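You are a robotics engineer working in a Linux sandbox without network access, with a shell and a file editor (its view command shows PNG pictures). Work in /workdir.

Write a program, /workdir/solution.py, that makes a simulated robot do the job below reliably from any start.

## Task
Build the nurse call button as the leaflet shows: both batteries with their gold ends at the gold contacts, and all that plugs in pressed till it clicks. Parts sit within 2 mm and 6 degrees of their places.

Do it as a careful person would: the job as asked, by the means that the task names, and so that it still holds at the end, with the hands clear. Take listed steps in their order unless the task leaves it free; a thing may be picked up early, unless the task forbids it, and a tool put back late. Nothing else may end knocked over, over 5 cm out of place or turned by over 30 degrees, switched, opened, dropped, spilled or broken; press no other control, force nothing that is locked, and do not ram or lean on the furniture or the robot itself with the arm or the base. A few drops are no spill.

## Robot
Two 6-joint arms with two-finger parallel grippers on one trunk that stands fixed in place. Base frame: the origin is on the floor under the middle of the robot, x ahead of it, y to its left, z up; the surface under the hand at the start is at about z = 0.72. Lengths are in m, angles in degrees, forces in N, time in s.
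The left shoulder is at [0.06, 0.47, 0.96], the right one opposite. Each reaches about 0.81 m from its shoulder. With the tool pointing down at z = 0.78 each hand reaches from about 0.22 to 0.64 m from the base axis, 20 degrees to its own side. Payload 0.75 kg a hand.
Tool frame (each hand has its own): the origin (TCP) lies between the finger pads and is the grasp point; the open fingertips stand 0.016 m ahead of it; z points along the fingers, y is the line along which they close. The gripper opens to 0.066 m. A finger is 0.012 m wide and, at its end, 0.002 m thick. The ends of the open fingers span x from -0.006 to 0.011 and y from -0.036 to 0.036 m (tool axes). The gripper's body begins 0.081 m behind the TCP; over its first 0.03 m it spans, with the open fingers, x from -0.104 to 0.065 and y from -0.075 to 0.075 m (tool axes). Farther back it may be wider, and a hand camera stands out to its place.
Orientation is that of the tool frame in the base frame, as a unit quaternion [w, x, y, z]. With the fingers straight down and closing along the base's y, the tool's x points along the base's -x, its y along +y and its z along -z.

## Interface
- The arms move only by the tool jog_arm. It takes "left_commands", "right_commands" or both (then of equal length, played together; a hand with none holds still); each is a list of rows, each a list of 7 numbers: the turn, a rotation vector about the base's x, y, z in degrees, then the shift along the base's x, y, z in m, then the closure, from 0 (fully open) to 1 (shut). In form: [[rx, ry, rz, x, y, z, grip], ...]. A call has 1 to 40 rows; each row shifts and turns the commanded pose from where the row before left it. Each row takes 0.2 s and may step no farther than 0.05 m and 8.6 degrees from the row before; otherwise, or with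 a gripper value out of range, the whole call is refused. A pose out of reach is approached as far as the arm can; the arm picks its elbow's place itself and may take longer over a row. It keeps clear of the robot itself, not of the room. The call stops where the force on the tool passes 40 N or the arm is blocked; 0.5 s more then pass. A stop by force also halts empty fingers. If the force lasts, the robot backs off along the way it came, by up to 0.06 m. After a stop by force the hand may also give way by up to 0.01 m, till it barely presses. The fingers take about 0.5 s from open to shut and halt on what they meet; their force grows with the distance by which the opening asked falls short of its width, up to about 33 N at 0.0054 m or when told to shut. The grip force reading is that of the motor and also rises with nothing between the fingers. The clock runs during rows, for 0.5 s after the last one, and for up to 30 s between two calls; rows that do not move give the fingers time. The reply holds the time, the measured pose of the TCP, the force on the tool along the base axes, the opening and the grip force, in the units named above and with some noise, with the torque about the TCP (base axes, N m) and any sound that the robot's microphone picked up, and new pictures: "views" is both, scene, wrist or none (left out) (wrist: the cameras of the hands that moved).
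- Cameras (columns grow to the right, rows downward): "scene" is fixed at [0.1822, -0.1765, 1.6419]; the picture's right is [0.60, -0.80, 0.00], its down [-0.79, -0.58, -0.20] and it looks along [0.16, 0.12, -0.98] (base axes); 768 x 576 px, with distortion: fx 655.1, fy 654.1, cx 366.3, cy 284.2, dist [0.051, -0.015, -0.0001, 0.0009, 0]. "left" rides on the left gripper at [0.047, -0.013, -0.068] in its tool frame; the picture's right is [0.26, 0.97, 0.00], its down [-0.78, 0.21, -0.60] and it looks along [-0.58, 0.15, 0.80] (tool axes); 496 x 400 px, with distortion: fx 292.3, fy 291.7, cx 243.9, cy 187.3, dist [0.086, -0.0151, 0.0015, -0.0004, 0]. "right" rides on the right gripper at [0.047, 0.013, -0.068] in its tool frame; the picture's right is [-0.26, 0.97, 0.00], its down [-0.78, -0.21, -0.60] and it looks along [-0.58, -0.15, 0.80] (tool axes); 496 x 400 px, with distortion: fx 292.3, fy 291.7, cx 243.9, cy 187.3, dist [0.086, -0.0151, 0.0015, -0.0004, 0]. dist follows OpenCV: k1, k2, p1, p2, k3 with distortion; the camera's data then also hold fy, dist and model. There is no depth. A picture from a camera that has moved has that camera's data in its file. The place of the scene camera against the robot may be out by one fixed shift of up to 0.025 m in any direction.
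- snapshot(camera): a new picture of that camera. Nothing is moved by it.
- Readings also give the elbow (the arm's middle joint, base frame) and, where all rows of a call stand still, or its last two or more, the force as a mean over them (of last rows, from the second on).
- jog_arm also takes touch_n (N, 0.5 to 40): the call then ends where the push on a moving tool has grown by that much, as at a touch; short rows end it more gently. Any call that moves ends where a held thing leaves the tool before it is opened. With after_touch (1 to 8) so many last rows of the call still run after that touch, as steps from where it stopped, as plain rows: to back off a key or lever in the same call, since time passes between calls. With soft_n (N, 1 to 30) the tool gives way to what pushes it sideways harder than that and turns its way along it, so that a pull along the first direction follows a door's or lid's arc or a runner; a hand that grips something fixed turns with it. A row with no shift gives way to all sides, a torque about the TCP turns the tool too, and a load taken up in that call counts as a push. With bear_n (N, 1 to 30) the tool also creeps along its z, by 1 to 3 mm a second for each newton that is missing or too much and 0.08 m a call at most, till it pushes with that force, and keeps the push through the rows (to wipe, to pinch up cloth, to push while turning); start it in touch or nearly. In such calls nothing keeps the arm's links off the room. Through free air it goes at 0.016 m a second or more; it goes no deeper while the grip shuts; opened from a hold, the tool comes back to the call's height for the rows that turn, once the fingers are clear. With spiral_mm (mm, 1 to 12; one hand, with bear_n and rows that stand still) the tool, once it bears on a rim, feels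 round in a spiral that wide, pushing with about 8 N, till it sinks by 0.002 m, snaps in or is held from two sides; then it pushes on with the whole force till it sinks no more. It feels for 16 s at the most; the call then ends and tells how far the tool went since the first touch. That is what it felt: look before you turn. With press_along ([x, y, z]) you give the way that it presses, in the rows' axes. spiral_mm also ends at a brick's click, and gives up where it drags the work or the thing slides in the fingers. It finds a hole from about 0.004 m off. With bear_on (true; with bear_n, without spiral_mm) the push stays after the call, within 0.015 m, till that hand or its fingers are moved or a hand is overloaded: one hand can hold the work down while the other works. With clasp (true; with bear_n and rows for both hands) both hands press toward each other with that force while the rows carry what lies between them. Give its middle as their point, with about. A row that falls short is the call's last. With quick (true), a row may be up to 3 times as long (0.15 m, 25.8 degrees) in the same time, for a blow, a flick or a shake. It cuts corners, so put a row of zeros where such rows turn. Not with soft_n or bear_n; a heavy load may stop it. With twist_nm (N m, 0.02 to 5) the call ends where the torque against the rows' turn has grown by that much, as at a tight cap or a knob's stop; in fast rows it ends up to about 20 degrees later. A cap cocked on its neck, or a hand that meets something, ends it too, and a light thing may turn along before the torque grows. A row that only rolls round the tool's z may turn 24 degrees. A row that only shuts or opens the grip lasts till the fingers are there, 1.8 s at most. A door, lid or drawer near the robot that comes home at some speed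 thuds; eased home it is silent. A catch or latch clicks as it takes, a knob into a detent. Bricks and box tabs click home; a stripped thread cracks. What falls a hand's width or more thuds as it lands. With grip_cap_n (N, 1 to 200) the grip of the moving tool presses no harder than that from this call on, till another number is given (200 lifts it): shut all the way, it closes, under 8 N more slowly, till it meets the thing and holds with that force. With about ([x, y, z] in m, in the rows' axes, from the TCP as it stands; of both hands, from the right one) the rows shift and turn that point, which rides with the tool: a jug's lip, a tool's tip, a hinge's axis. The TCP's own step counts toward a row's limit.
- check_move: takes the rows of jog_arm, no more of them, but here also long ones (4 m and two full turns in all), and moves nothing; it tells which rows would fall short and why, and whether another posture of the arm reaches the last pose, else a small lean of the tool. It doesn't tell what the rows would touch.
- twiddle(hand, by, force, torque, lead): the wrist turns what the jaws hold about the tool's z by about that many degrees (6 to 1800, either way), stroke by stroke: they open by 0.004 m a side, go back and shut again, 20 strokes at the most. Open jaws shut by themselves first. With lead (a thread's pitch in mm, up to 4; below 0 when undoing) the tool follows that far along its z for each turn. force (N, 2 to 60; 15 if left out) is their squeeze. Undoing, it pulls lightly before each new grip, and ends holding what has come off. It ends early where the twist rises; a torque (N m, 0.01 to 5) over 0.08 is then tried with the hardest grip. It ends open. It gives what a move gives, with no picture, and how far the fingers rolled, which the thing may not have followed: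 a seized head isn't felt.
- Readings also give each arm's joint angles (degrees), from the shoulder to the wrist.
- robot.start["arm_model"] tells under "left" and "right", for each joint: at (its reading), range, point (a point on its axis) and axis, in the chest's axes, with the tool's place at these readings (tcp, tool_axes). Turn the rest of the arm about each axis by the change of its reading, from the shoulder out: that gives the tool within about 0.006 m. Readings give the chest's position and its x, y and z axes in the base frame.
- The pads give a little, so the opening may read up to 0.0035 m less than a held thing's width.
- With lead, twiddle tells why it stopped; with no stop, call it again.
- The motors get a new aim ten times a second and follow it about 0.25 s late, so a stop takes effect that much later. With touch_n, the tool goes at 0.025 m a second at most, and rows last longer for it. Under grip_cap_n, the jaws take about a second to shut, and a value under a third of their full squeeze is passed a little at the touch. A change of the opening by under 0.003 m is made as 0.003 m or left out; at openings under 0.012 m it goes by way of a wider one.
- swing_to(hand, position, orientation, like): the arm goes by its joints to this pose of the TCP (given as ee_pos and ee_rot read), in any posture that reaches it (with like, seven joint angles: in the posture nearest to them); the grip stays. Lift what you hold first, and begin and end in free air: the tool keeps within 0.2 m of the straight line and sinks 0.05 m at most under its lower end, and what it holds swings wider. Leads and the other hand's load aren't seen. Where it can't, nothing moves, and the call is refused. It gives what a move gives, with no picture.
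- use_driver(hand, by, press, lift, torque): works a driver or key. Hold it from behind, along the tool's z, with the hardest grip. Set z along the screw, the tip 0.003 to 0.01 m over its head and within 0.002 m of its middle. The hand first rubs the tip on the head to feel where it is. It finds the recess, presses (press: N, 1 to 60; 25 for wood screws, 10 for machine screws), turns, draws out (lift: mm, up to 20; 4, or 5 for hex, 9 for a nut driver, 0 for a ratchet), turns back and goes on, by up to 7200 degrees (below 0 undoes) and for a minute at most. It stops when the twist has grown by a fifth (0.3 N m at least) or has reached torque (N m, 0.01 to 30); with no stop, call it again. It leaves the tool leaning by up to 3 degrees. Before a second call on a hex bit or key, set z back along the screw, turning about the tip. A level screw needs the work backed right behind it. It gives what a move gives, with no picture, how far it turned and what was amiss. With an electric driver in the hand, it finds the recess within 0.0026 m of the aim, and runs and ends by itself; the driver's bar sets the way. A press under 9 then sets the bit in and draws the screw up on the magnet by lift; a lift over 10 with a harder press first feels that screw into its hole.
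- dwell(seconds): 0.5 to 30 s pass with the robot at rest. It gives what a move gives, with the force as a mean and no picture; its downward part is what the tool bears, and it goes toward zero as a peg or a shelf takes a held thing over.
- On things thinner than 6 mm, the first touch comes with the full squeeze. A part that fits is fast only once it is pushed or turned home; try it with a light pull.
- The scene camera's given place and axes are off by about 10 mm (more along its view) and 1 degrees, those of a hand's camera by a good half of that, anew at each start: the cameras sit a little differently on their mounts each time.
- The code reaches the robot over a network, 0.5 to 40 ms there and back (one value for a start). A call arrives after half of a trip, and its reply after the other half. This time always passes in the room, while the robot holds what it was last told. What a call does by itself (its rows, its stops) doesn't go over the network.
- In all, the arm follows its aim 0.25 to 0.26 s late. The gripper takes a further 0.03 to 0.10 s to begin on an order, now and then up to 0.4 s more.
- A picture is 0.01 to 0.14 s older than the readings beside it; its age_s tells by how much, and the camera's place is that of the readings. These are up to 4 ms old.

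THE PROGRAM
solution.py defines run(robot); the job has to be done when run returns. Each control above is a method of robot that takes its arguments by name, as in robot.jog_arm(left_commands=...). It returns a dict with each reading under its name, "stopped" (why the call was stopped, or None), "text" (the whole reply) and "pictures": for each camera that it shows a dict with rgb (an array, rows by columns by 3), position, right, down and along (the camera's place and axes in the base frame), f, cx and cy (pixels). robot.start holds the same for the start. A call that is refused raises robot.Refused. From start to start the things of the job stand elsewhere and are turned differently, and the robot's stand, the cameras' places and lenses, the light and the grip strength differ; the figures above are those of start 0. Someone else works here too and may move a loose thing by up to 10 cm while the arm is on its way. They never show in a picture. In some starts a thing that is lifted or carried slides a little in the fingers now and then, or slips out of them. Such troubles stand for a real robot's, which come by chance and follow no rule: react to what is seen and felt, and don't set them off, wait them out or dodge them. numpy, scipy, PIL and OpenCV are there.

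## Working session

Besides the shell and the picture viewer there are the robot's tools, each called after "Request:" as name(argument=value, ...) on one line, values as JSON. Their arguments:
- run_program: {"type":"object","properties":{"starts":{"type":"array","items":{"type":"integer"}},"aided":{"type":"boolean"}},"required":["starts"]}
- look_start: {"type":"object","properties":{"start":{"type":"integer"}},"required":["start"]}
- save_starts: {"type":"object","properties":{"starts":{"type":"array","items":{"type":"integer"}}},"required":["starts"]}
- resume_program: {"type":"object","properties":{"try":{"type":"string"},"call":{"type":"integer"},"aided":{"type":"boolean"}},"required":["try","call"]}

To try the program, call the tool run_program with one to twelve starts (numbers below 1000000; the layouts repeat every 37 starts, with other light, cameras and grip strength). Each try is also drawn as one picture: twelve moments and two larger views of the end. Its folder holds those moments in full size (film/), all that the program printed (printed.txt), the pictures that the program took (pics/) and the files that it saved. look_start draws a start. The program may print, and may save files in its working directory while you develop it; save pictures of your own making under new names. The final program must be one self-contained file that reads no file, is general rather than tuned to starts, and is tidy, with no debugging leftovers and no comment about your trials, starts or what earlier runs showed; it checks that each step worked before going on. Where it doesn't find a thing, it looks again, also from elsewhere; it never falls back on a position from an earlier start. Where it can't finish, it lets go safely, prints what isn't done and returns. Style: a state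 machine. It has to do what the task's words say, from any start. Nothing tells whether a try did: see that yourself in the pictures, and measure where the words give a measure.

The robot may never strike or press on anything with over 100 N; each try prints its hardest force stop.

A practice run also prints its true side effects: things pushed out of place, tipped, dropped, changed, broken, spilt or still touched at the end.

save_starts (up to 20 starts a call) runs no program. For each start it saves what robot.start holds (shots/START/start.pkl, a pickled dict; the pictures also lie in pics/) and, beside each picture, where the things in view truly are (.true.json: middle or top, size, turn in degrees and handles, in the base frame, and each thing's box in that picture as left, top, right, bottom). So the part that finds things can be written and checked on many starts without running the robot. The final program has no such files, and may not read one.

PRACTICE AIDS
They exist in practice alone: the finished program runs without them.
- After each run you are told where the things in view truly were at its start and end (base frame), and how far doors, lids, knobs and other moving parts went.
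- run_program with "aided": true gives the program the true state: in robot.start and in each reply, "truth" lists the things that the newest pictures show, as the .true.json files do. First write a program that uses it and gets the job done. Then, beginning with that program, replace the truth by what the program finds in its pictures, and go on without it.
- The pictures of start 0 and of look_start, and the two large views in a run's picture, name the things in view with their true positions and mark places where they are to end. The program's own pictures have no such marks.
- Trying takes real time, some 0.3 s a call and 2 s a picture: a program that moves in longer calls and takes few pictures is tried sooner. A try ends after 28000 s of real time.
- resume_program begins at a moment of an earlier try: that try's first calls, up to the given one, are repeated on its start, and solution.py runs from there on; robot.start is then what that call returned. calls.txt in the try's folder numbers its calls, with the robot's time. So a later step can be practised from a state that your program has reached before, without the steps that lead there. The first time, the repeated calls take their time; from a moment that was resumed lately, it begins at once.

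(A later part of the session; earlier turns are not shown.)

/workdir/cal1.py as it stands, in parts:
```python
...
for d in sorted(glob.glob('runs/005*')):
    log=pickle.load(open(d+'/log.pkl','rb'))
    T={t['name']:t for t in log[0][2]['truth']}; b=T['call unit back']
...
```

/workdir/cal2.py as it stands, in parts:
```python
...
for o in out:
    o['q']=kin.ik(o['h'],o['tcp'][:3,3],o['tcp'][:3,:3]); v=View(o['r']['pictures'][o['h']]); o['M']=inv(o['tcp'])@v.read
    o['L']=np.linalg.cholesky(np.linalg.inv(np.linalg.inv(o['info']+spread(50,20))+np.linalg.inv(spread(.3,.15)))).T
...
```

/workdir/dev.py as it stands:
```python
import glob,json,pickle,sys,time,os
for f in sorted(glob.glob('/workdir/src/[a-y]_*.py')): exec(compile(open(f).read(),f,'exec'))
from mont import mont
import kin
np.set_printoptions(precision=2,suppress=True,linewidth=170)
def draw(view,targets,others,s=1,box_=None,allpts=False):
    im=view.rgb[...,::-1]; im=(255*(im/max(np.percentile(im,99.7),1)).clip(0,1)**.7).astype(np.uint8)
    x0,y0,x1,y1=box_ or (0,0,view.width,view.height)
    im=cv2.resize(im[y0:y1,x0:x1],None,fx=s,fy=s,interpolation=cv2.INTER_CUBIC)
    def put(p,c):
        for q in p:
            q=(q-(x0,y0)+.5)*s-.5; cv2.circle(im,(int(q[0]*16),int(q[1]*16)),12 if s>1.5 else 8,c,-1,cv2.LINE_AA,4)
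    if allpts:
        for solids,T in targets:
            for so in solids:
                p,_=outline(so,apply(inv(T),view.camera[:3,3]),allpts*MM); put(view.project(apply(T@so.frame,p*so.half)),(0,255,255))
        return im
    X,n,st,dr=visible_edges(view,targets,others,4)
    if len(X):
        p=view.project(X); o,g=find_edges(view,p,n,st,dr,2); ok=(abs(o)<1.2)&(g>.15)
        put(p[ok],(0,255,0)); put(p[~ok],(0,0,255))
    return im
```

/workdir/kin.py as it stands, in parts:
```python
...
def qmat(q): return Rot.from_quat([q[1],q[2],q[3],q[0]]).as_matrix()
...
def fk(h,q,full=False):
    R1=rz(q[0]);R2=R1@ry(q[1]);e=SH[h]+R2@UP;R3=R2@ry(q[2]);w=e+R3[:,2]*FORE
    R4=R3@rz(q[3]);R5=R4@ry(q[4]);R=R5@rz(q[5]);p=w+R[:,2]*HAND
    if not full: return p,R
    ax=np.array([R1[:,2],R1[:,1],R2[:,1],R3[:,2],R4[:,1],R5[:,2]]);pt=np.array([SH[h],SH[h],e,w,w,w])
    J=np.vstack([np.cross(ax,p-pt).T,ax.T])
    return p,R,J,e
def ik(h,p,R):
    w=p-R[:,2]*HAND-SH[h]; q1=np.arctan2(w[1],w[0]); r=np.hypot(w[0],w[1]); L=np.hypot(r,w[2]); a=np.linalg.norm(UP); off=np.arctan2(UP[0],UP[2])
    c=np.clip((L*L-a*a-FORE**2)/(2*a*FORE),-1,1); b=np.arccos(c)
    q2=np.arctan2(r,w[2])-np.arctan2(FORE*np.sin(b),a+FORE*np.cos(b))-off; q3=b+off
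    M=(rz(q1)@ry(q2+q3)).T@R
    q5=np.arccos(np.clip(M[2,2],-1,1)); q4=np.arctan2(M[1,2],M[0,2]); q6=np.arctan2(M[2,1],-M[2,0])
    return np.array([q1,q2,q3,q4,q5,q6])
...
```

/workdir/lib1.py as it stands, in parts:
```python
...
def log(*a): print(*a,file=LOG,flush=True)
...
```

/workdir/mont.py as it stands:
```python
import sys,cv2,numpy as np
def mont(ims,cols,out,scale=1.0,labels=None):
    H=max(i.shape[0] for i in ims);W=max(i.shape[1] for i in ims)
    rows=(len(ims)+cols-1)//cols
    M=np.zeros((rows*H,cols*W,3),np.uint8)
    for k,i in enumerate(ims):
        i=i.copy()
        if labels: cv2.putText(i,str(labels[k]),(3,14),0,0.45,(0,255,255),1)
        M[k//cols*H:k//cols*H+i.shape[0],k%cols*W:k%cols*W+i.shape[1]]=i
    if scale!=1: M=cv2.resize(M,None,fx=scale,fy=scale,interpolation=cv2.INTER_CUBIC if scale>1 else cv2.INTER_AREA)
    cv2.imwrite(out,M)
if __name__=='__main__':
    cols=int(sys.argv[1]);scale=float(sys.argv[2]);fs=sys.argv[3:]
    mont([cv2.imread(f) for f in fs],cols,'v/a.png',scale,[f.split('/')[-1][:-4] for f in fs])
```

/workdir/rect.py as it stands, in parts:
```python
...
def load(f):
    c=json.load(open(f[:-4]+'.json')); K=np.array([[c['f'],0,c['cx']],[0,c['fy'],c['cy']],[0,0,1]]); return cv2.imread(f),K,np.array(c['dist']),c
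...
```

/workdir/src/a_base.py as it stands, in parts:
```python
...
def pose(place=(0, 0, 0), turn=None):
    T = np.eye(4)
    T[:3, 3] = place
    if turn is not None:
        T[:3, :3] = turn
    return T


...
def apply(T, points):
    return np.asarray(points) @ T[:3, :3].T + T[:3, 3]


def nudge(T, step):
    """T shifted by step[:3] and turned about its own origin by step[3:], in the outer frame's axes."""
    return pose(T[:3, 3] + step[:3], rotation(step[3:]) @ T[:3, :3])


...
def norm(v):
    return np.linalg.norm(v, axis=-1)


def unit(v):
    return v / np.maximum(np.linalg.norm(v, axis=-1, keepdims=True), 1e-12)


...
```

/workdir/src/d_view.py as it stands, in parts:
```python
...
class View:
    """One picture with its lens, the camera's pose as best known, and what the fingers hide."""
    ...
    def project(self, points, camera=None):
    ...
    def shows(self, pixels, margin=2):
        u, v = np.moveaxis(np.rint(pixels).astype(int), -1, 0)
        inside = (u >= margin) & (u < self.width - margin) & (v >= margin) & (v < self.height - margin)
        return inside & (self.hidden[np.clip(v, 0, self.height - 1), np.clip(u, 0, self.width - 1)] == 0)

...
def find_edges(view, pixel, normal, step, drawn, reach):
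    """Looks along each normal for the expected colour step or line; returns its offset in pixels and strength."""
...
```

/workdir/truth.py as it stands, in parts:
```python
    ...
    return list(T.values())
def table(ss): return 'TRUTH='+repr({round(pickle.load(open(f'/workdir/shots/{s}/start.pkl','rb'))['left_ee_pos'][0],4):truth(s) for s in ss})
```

View /workdir/v/a.png

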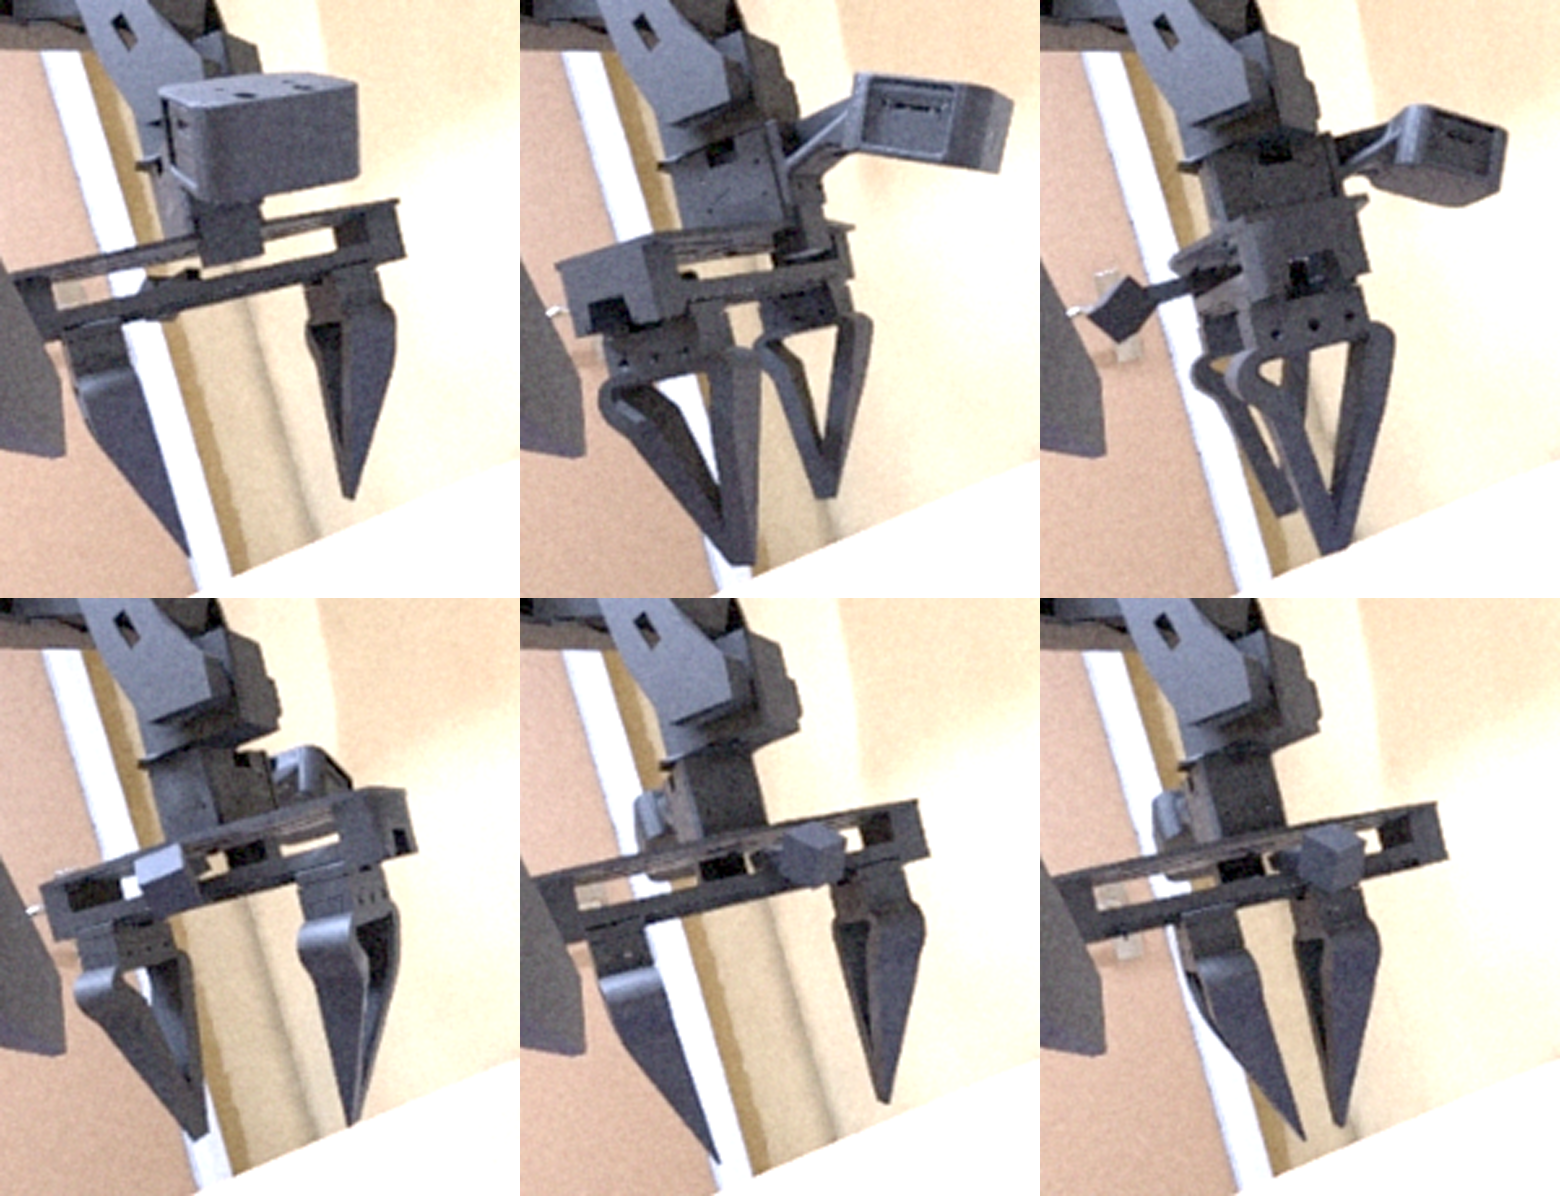

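```bash
cd /workdir; cat > cal3.py <<'E'
exec(open('dev.py').read())
pics=[]
for d in sorted(glob.glob('runs/007*')):
    for e in pickle.load(open(d+'/log.pkl','rb')):
        r=e[-1]
        for h in ('left','right'):
            if h in (r.get('pictures') or {}) and e[0]!='snap' and ('what' not in r or len(pics)%1==0 and np.random.rand()<.15): pics.append(((d,h),r))
for s in range(37):
    r=pickle.load(open(f'shots/{s}/start.pkl','rb'))
    for h in ('left','right'): pics.append(((s,h),r))
keys=list(dict.fromkeys(k for k,_ in pics)); V=[]
for k,r in pics:
    h=k[1]; v=View(r['pictures'][h]); v.M=inv(pose(r[h+'_ee_pos'],kin.qmat(r[h+'_ee_rot'])))@v.read; v.g=r[h+'_finger_gap']/2; v.k=keys.index(k); V.append(v)
def verts(P,s,g):
    return np.array([(x*MM,s*(g+y*MM),z*MM) for z,p in ((16,P[:4]),(-20,P[4:8])) for x in p[:2] for y in p[2:4]])
def sil(v,P,cam):
    out=[]
    for s in (-1,1):
        W=verts(P,s,v.g); c=apply(inv(cam),W); hull=cv2.convexHull((c[:,:2]/c[:,2:]).astype(np.float32),returnPoints=False)[:,0]
        for i,j in zip(hull,np.roll(hull,-1)):
            if i>=4 and j>=4: continue
            n=int(norm(W[i]-W[j])/MM/1.0)
            for t in (np.arange(n)+.5)/max(n,1):
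                if (W[i]*(1-t)+W[j]*t)[2]>-.014: out.append((s,i,j,t))
    return np.array(out)
def pts(v,P,S):
    W={s:verts(P,s,v.g) for s in (-1,1)}; A=np.where(S[:,:1]<0,W[-1][S[:,1].astype(int)],W[1][S[:,1].astype(int)]); B=np.where(S[:,:1]<0,W[-1][S[:,2].astype(int)],W[1][S[:,2].astype(int)])
    return A+(B-A)*S[:,3:],unit(B-A)
P=np.array([-1,8,0,1.5,-13,19,1.5,11.]); m=np.zeros((len(keys),6))
if os.path.exists('cal3.pkl'): P,m0,k0=pickle.load(open('cal3.pkl','rb'))
for it,reach in enumerate((40,40,30,30,20,20,12,8,5,3,3,2,2)):
    n=8+6*len(keys); H=np.diag(np.r_[[1/5**2]*8,np.tile(1/np.r_[[4*MM]*3,[.45*DEG]*3]**2,len(keys))]); b=-H@np.r_[P*0,m.ravel()]; R=[]
    for v in V:
        cam=nudge(v.M,m[v.k]); S=sil(v,P,cam); X,t=pts(v,P,S); p=v.project(X,cam); nr=unit(v.project(X+1e-4*t,cam)-p)[:,::-1]*(1,-1)
        o,g=find_edges(v,p,nr,np.ones((len(p),3)),np.zeros(len(p),bool),reach)
        J=np.c_[np.stack([((v.project(pts(v,P+.01*e,S)[0],cam)-p)*nr).sum(1)/.01 for e in np.eye(8)],1),np.stack([((v.project(X,nudge(cam,1e-5*e))-p)*nr).sum(1)/1e-5 for e in np.eye(6)],1)]
        w=np.clip((g-.1)/.3,0,1)/(1+(o/(reach*.4))**2)**2/.3**2/4*v.shows(p,6); idx=np.r_[:8,8+6*v.k:14+6*v.k]
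        if it<4: J[:,:8]=0
        H[np.ix_(idx,idx)]+=(J.T*w)@J; b[idx]+=J.T@(w*o); R.append(o[g>.2]); v.dbg=(p,o,g)
    x=np.linalg.solve(H,b); P=P+x[:8]; m+=x[8:].reshape(-1,6); R=np.concatenate(R); print(reach,P,np.median(abs(R)).round(2),len(R))
pickle.dump((P,m,keys),open('cal3.pkl','wb'))
for h in ('left','right'):
    mm=m[[k[1]==h for k in keys]]; print(h,mm[:,:3].mean(0)/MM,mm[:,:3].std(0)/MM,abs(mm[:,:3]).max(0)/MM,mm[:,3:].std(0)/DEG)
for k,a in zip(keys[:8],m): print(k,a[:3]/MM,a[3:]/DEG)
ims=[]
for v in V[:14:2]+V[-5:]:
    im=(255*(v.rgb[...,::-1]/150).clip(0,1)**.6).astype(np.uint8).copy()
    for p,o,g in zip(*v.dbg): cv2.circle(im,tuple((p*16).astype(int)),10,(0,255,0) if abs(o)<1 and g>.2 else (0,0,255),-1,cv2.LINE_AA,4)
    ims.append(im[50:300])
mont(ims,3,'v/a.png')
E
rm -f cal3.pkl; time python3 cal3.py
```

```text
40 [ -1.    8.    0.    1.5 -13.   19.    1.5  11. ] 8.22 19574
40 [ -1.    8.    0.    1.5 -13.   19.    1.5  11. ] 1.73 19951
30 [ -1.    8.    0.    1.5 -13.   19.    1.5  11. ] 1.26 19974
30 [ -1.    8.    0.    1.5 -13.   19.    1.5  11. ] 1.13 19968
20 [ -1.61   8.42  -0.15   1.05 -12.78  16.71   2.55  14.28] 1.1 19879
20 [ -1.54   8.5   -0.23   1.06 -13.96  16.16   3.2   16.1 ] 0.25 20149
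12 [ -1.43   8.6   -0.19   1.09 -14.37  16.03   3.45  16.61] 0.19 20133
8 [ -1.42   8.6   -0.15   1.18 -14.41  16.     3.49  16.62] 0.16 19845
5 [ -1.42   8.57  -0.12   1.29 -14.38  15.95   3.48  16.7 ] 0.17 19560
3 [ -1.47   8.49  -0.1    1.43 -14.39  15.83   3.48  16.94] 0.15 19009
3 [ -1.49   8.46  -0.09   1.49 -14.43  15.74   3.5   17.21] 0.14 19011
2 [ -1.51   8.43  -0.08   1.55 -14.42  15.67   3.49  17.35] 0.13 18838
2 [ -1.49   8.45  -0.08   1.57 -14.38  15.67   3.49  17.43] 0.13 18846
left [-0.16  0.25 -0.21] [3.97 3.8  5.39] [ 8.92 10.56 14.84] [0.75 0.62 0.47]
right [ 0.16  1.72 -1.02] [4.02 3.58 6.62] [ 8.4  12.   13.51] [0.35 0.42 0.91]
('runs/007_start0', 'left') [-4.46  2.44  6.61] [-0.37 -0.49 -0.02]
('runs/007_start0', 'right') [2.37 4.24 4.62] [-0.42 -0.03 -0.01]
('runs/007_start11', 'left') [ 2.97  0.6  -0.71] [-0.35 -0.03  0.33]
('runs/007_start11', 'right') [ 2.78  6.61 -6.74] [ 0.38 -0.38  0.35]
('runs/007_start29', 'left') [-1.67  1.72  0.56] [-0.14  0.75 -0.32]
('runs/007_start29', 'right') [ 1.6   2.21 -9.09] [ 0.1  -0.35  0.17]
('runs/007_start7', 'left') [-2.64  6.64 -5.55] [ 4.35  3.25 -0.89]
('runs/007_start7', 'right') [ 1.99 -0.23 -5.97] [ 0.11  0.22 -0.13]
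real	0m10.939s
user	0m9.924s
sys	0m0.962s
```

View /workdir/v/a.png

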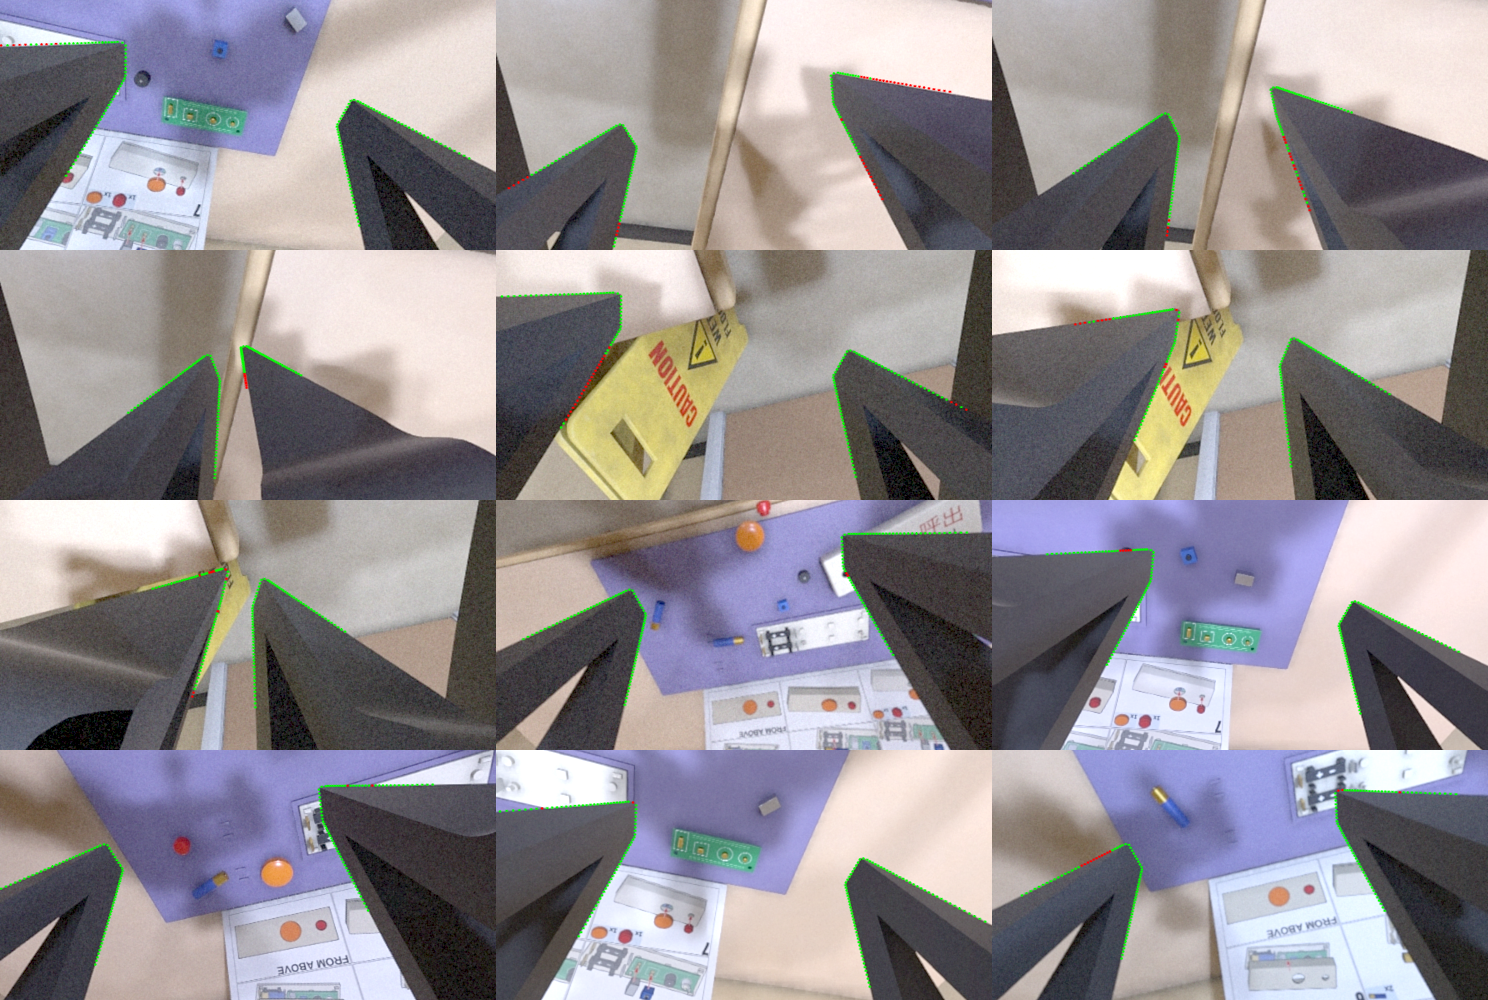

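```bash
cd /workdir; cat > t.py <<'E'
exec(open('dev.py').read())
P,m,keys=pickle.load(open('cal3.pkl','rb'))
G={}
for d in sorted(glob.glob('runs/007*')):
    for e in pickle.load(open(d+'/log.pkl','rb')):
        r=e[-1]
        if 'what' in r:
            h=e[1][0]; v=View(r['pictures'][h]); t=r['what']; tcp=pose(r[h+'_ee_pos'],kin.qmat(r[h+'_ee_rot']))
            if not d.endswith('7') or h=='right': v.camera=tcp@nudge(inv(tcp)@v.read,m[keys.index((d,h))])
            G.setdefault(t['name'],[]).append((d,h,v,t,r))
pickle.dump({k:[(d,h,r['pictures'][h],t,v.camera) for d,h,v,t,r in g] for k,g in G.items()},open('parts.pkl','wb'))
def cr(v,t,w=60,s=2.6):
    p=v.project(np.array(t['centre'])).astype(int); im=np.pad(v.rgb[...,::-1],((200,200),(200,200),(0,0)))[p[1]+200-w:p[1]+200+w,p[0]+200-w:p[0]+200+w]
    return cv2.resize((255*(im/np.percentile(v.rgb,99.8)).clip(0,1)**.7).astype(np.uint8),None,fx=s,fy=s,interpolation=cv2.INTER_CUBIC)[::-1,::-1]
ims=[];L=[]
for n in sys.argv[2:]:
    for k in G:
        if n in k:
            for i,(d,h,v,t,r) in enumerate(G[k]): ims.append(cr(v,t,int(sys.argv[1]),110/int(sys.argv[1]))); L.append(f'{i} {d[14:]}{h[0]}')
mont(ims,7,'v/a.png',labels=L)
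E
python3 t.py 48 'l lamp' buzzer switch radio
```

```text
(no output)
```

View /workdir/v/a.png

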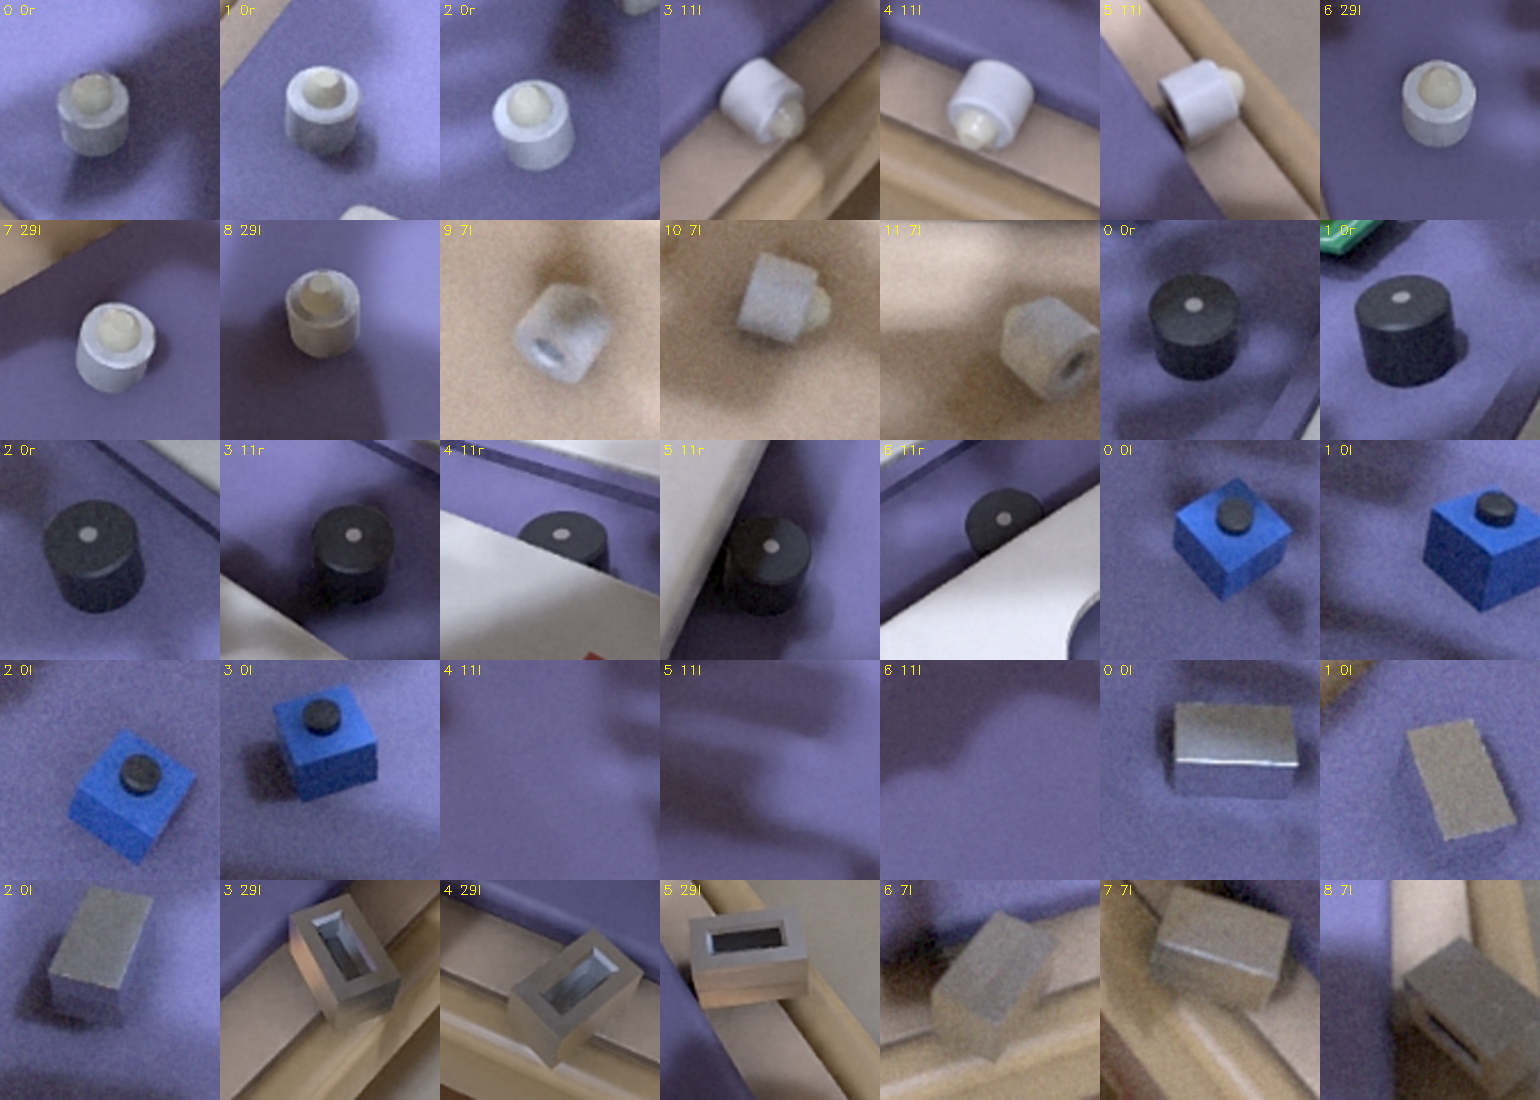

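```bash
cd /workdir; python3 t.py 80 battery key lens
```

```text
(no output)
```

View /workdir/v/a.png

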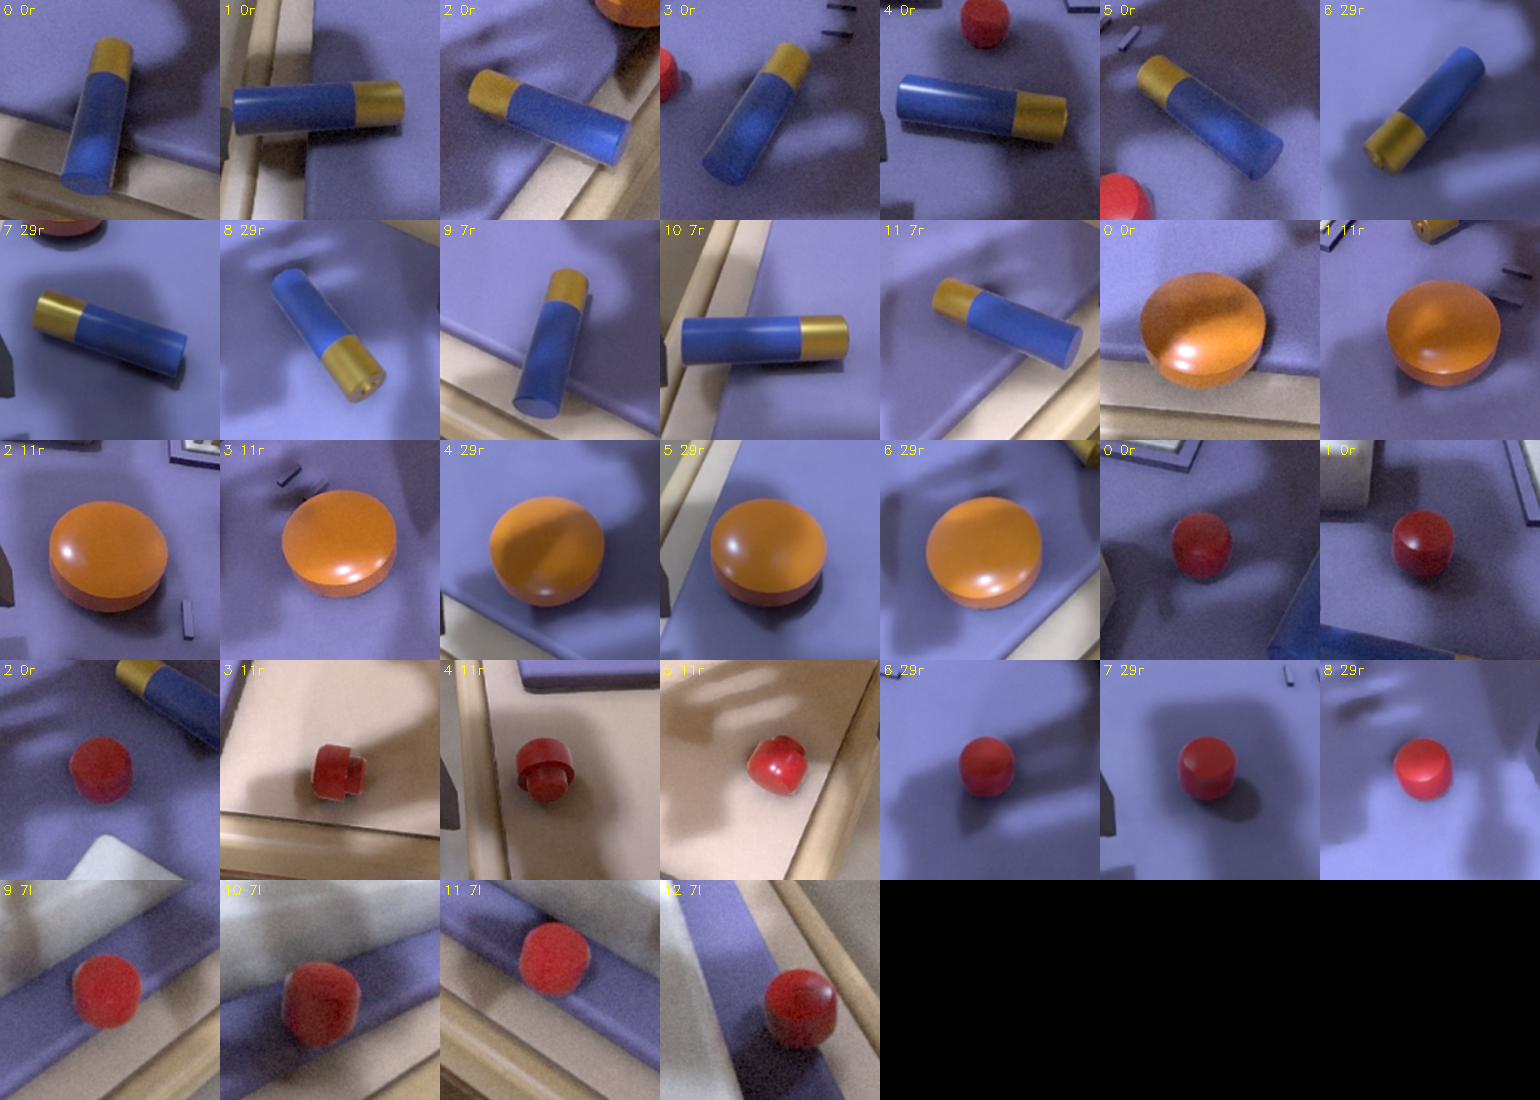

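```bash
cd /workdir; cat > t2.py <<'E'
exec(open('dev.py').read())
G=pickle.load(open('parts.pkl','rb'))
ims=[(255*(p['rgb'][...,::-1]/np.percentile(p['rgb'],99.8)).clip(0,1)**.8).astype(np.uint8) for d,h,p,t,c in G['call unit cover']]
print(len(ims)); mont(ims[:12],4,'v/a.png',.8,labels=range(12))
E
python3 t2.py
```

```text
27
```

View /workdir/v/a.png

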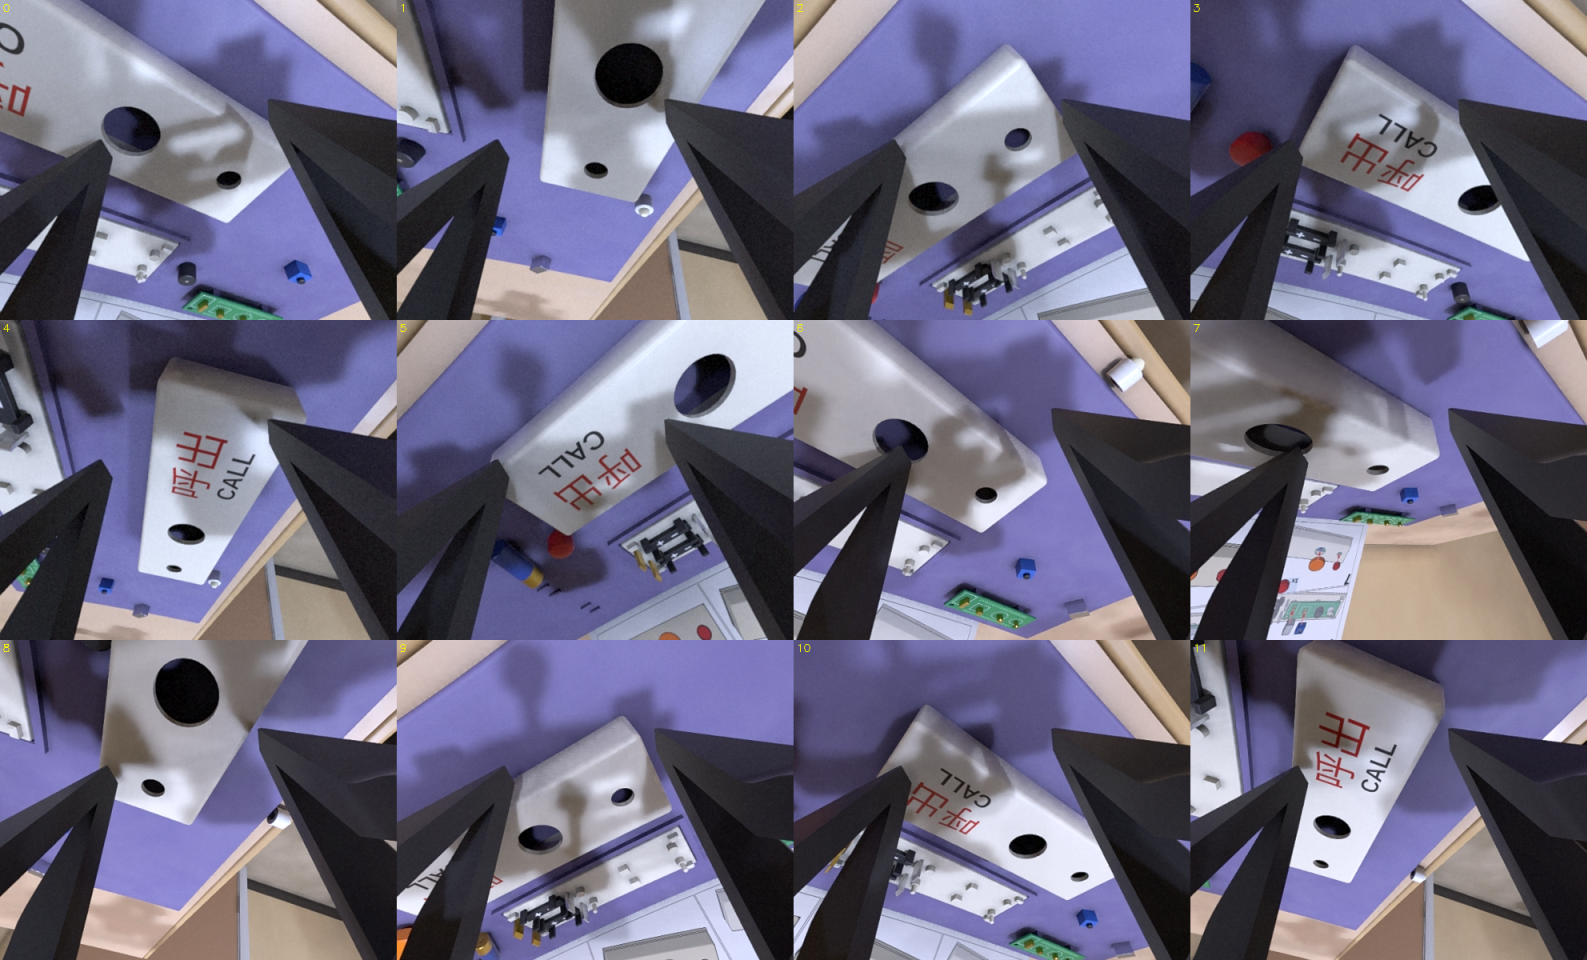

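```bash
cd /workdir; cat > t2.py <<'E'
exec(open('dev.py').read())
L=pickle.load(open('runs/006_start7/log.pkl','rb'))
for i in range(3,22):
    k,a,r=L[i]; h=a[0]; q=kin.ik(h,np.array(r[h+'_ee_pos']),kin.qmat(r[h+'_ee_rot'])); c=kin.ik(h,a[3],a[4])
    if i>3: print('%.1f'%(r['clock']-t),'dc',(c-c0)/DEG,'dq',(q-q0)/DEG,'e',(c-q)/DEG)
    q0,c0,t=q,c,r['clock']
print(L[5][2]['text']); print({k:v for k,v in L[5][2].items() if k.startswith('right')})
E
python3 t2.py
```

```text
1.2 dc [0. 0. 0. 0. 0. 0.] dq [ 0.01  0.03 -0.08  0.    0.05  0.  ] e [ 0.06 -0.46 -0.7  -0.15 -0.16 -0.71]
1.1 dc [-1.05  2.07  1.95  1.13 -1.15  1.11] dq [-0.72  2.14  0.75  1.12 -0.6   0.25] e [-0.27 -0.53  0.5  -0.14 -0.72  0.15]
1.1 dc [ 1.05 -2.07 -1.95 -1.13  1.15 -1.11] dq [ 0.38 -0.19 -1.18 -0.94  0.89 -0.87] e [ 0.39 -2.42 -0.27 -0.33 -0.46 -0.09]
1.1 dc [ 1.31 -1.91  2.06 -1.1  -1.2  -1.16] dq [ 1.47 -2.28  1.79 -1.4  -1.62 -1.02] e [ 0.24 -2.05  0.   -0.02 -0.03 -0.24]
1.1 dc [-1.31  1.91 -2.06  1.1   1.2   1.16] dq [-0.92  0.49 -1.17  1.23  1.05  0.44] e [-0.16 -0.63 -0.88 -0.15  0.12  0.48]
1.1 dc [ 0.06  0.17 -0.08  0.15  0.18 -0.18] dq [ 0.01  0.15 -0.15 -0.04  0.26  0.02] e [-0.11 -0.6  -0.81  0.04  0.03  0.29]
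1.1 dc [ 0.07  0.02 -0.3  -0.01 -0.28  0.15] dq [-0.03  0.12 -0.28 -0.15  0.1   0.38] e [-0.02 -0.71 -0.82  0.17 -0.35  0.06]
1.1 dc [-0.05 -0.08  0.14  0.2   0.1   0.12] dq [ 0.   -0.02 -0.02  0.25 -0.02  0.21] e [-0.07 -0.76 -0.67  0.13 -0.23 -0.04]
5.1 dc [ -9.46   9.94 -18.97  -5.73  32.01 148.92] dq [ -9.28   9.99 -19.21  -5.42  31.91 148.46] e [-0.25 -0.81 -0.43 -0.19 -0.13  0.42]
1.1 dc [0. 0. 0. 0. 0. 0.] dq [-0.01  0.04 -0.07 -0.01  0.03 -0.02] e [-0.23 -0.85 -0.36 -0.18 -0.16  0.43]
1.1 dc [ 1.28  2.02  1.65 -1.02  1.17  1.19] dq [ 0.87  1.52  1.68 -1.01  0.53  1.42] e [ 0.18 -0.34 -0.38 -0.18  0.48  0.2 ]
1.1 dc [-1.28 -2.02 -1.65  1.02 -1.17 -1.19] dq [-0.7  -0.12 -1.72  0.83 -0.37 -0.53] e [-0.4  -2.24 -0.31  0.   -0.32 -0.46]
1.1 dc [ 1.23 -2.11 -2.   -1.11  1.16  1.15] dq [ 0.47 -2.15 -1.7  -0.9   0.83  0.47] e [ 0.36 -2.2  -0.61 -0.21  0.01  0.22]
1.1 dc [-1.23  2.11  2.    1.11 -1.16 -1.15] dq [-0.55  0.23  1.96  0.72 -1.69 -0.72] e [-0.32 -0.32 -0.57  0.18  0.54 -0.21]
1.1 dc [ 0.2   0.1   0.08  0.26 -0.23 -0.04] dq [-0.02  0.3  -0.03  0.32  0.08 -0.03] e [-0.1  -0.52 -0.47  0.12  0.23 -0.22]
1.2 dc [-0.23 -0.14 -0.2   0.02  0.28 -0.08] dq [ 0.03 -0.    0.02  0.05  0.32 -0.25] e [-0.35 -0.66 -0.68  0.09  0.18 -0.05]
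1.1 dc [-0.24  0.02  0.15 -0.16 -0.21  0.14] dq [-0.26  0.09 -0.18  0.18  0.08  0.05] e [-0.33 -0.73 -0.35 -0.25 -0.11  0.04]
3.7 dc [ 24.12 -17.56  33.62  -6.11 -45.27 -69.35] dq [ 23.48 -16.46  33.29  -6.2  -45.36 -69.2 ] e [ 0.3  -1.83 -0.03 -0.17 -0.02 -0.11]
clock: 8.3
left_ee_pos: [0.3275, 0.3294, 0.9137]
left_ee_rot: [-0.01, 0.001, 1.0, 0.005]
left_force: [4.0, -2.8, -0.9]
left_mean force: [4.12, -3.39, -0.48]
left_wrist_torque: [0.06, 0.08, 0.08]
left_finger_gap: 0.066
left_gripper_force: 0.0
left_joint angles: [27.7, -2.5, 0.0, 122.3, 0.0, 61.5, 27.6]
left_elbow: [0.1012, 0.4481, 1.262]
right_ee_pos: [0.3926, -0.1174, 0.7998]
right_ee_rot: [-0.037, -0.525, 0.849, -0.041]
right_force: [1.7, 1.2, 2.9]
right_mean force: [0.74, 1.34, 2.43]
right_wrist_torque: [-0.06, 0.05, 0.11]
right_finger_gap: 0.066
right_gripper_force: 0.1
right_joint angles: [48.1, 41.2, 0.0, 78.4, -3.7, 65.9, -13.8]
right_elbow: [0.2219, -0.2901, 1.146]
right joints allow a turn about the tool's z of: [180.0, -160.0]
chest position: [0.0001, 0.0002, 0.96]
chest axes: [[1.0, 0.0, 0.0], [0.0, 1.0, 0.0], [0.0, 0.0, 1.0]]
{'right_ee_pos': [0.3926, -0.1174, 0.7998], 'right_ee_rot': [-0.037, -0.525, 0.849, -0.041], 'right_force': [1.7, 1.2, 2.9], 'right_mean force': [0.74, 1.34, 2.43], 'right_wrist_torque': [-0.06, 0.05, 0.11], 'right_finger_gap': 0.066, 'right_gripper_force': 0.1, 'right_joint angles': [48.1, 41.2, 0.0, 78.4, -3.7, 65.9, -13.8], 'right_elbow': [0.2219, -0.2901, 1.146], "right joints allow a turn about the tool's z of": [180.0, -160.0]}
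```

```bash
cd /workdir; cat > t2.py <<'E'
exec(open('dev.py').read())
E=[];T=[];Q=[]
for d in glob.glob('runs/006*')+glob.glob('runs/007*'):
  for k,a,r in pickle.load(open(d+'/log.pkl','rb'))[1:]:
    if k!='jog': continue
    h=a[0]; q=kin.ik(h,np.array(r[h+'_ee_pos']),kin.qmat(r[h+'_ee_rot'])); c=kin.ik(h,a[3],a[4]); J=kin.fk(h,q,True)[2]
    if abs(c-q).max()>4*DEG: continue
    E.append(c-q); T.append(-J.T@np.r_[r[h+'_force'],r[h+'_wrist_torque']]); Q.append(q)
E,T,Q=map(np.array,(E,T,Q)); print(len(E))
for j in range(6):
    A=np.c_[T[:,j],np.ones(len(E))]
    if j in(1,2): A=np.c_[A,np.sin(Q[:,1]+.196),np.sin(Q[:,1]+Q[:,2])]
    x=np.linalg.lstsq(A,E[:,j]/DEG,rcond=None)[0]; print(j,x,'kp',1/x[0]/DEG,'res',(E[:,j]/DEG-A@x).std(),'std e',E[:,j].std()/DEG,'std T',T[:,j].std(), 'kp2',np.polyfit(E[:,j],T[:,j],1)[0])
r=pickle.load(open('shots/0/start.pkl','rb')); print(r['arm_model']['left']); print({k:v for k,v in r['pictures']['left'].items() if k!='rgb'})
E
python3 t2.py
```

```text
692
0 [ 0.25 -0.02] kp 225.88675356922255 res 0.24667943619485877 std e 0.2657018436035877 std T 0.3892221057205474 kp2 31.186049302127557
1 [ 0.34 -0.26 -0.21 -0.62] kp 166.65761109967764 res 0.6029497750461981 std e 0.7152008769587591 std T 0.9831474716301475 kp2 40.006557058180576
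2 [ 0.16  0.11 -0.16 -0.58] kp 354.98018660377585 res 0.3317680399677038 std e 0.46920986113563407 std T 1.7754836544890833 kp2 144.8129850314667
3 [ 0.28 -0.  ] kp 206.1832125728093 res 0.2323684761036857 std e 0.23620388819061938 std T 0.1525544995317513 kp2 6.641526670918442
4 [ 0.02 -0.05] kp 2677.5234467012538 res 0.29933001755716593 std e 0.3005690244949061 std T 1.274050385153155 kp2 22.02909955281575
5 [ 3.19 -0.03] kp 17.953337331927845 res 0.32062236466676103 std e 0.39579563684823804 std T 0.07271726415514758 kp2 6.172102519306149
{'at': [55.05, 31.36, 0.0, 59.03, -0.01, 90.81, 54.82], 'range': [[-175.0, 175.0], [-104.0, 70.0], [0.0, 0.0], [2.0, 178.0], [-175.0, 175.0], [-105.0, 126.0], [-175.0, 175.0]], 'point': [[0.06, 0.47, -0.048], [0.06, 0.47, 0.0], [0.06, 0.47, 0.0], [0.1786, 0.3004, 0.2252], [0.2932, 0.1364, 0.2238], [0.3505, 0.0545, 0.2231], [0.3492, 0.0563, 0.1184]], 'axis': [[0.0, 0.0, -1.0], [0.8196, 0.5729, 0.0], [0.0, 0.0, 0.0], [0.8196, 0.5729, 0.0], [-0.5729, 0.8196, 0.0069], [0.8196, 0.5729, 0.0001], [0.0119, -0.0173, 0.9998]], 'slides': [False, False, False, False, False, False, False], 'tcp': [0.3481, 0.0579, 0.0234], 'tool_axes': [[-0.9999, 0.003, 0.0112], [0.0032, 0.9998, 0.0173], [-0.0111, 0.0173, -0.9998]]}
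{'position': array([0.3 , 0.04, 1.05]), 'right': array([-0.25,  0.97,  0.02]), 'down': array([0.78, 0.19, 0.59]), 'along': array([ 0.57,  0.16, -0.81]), 'f': 292.3, 'cx': 243.9, 'cy': 187.3, 'fy': 291.7, 'dist': array([ 0.09, -0.02,  0.  , -0.  ,  0.  ]), 'model': 'radial', 'age_s': 0.045}
```

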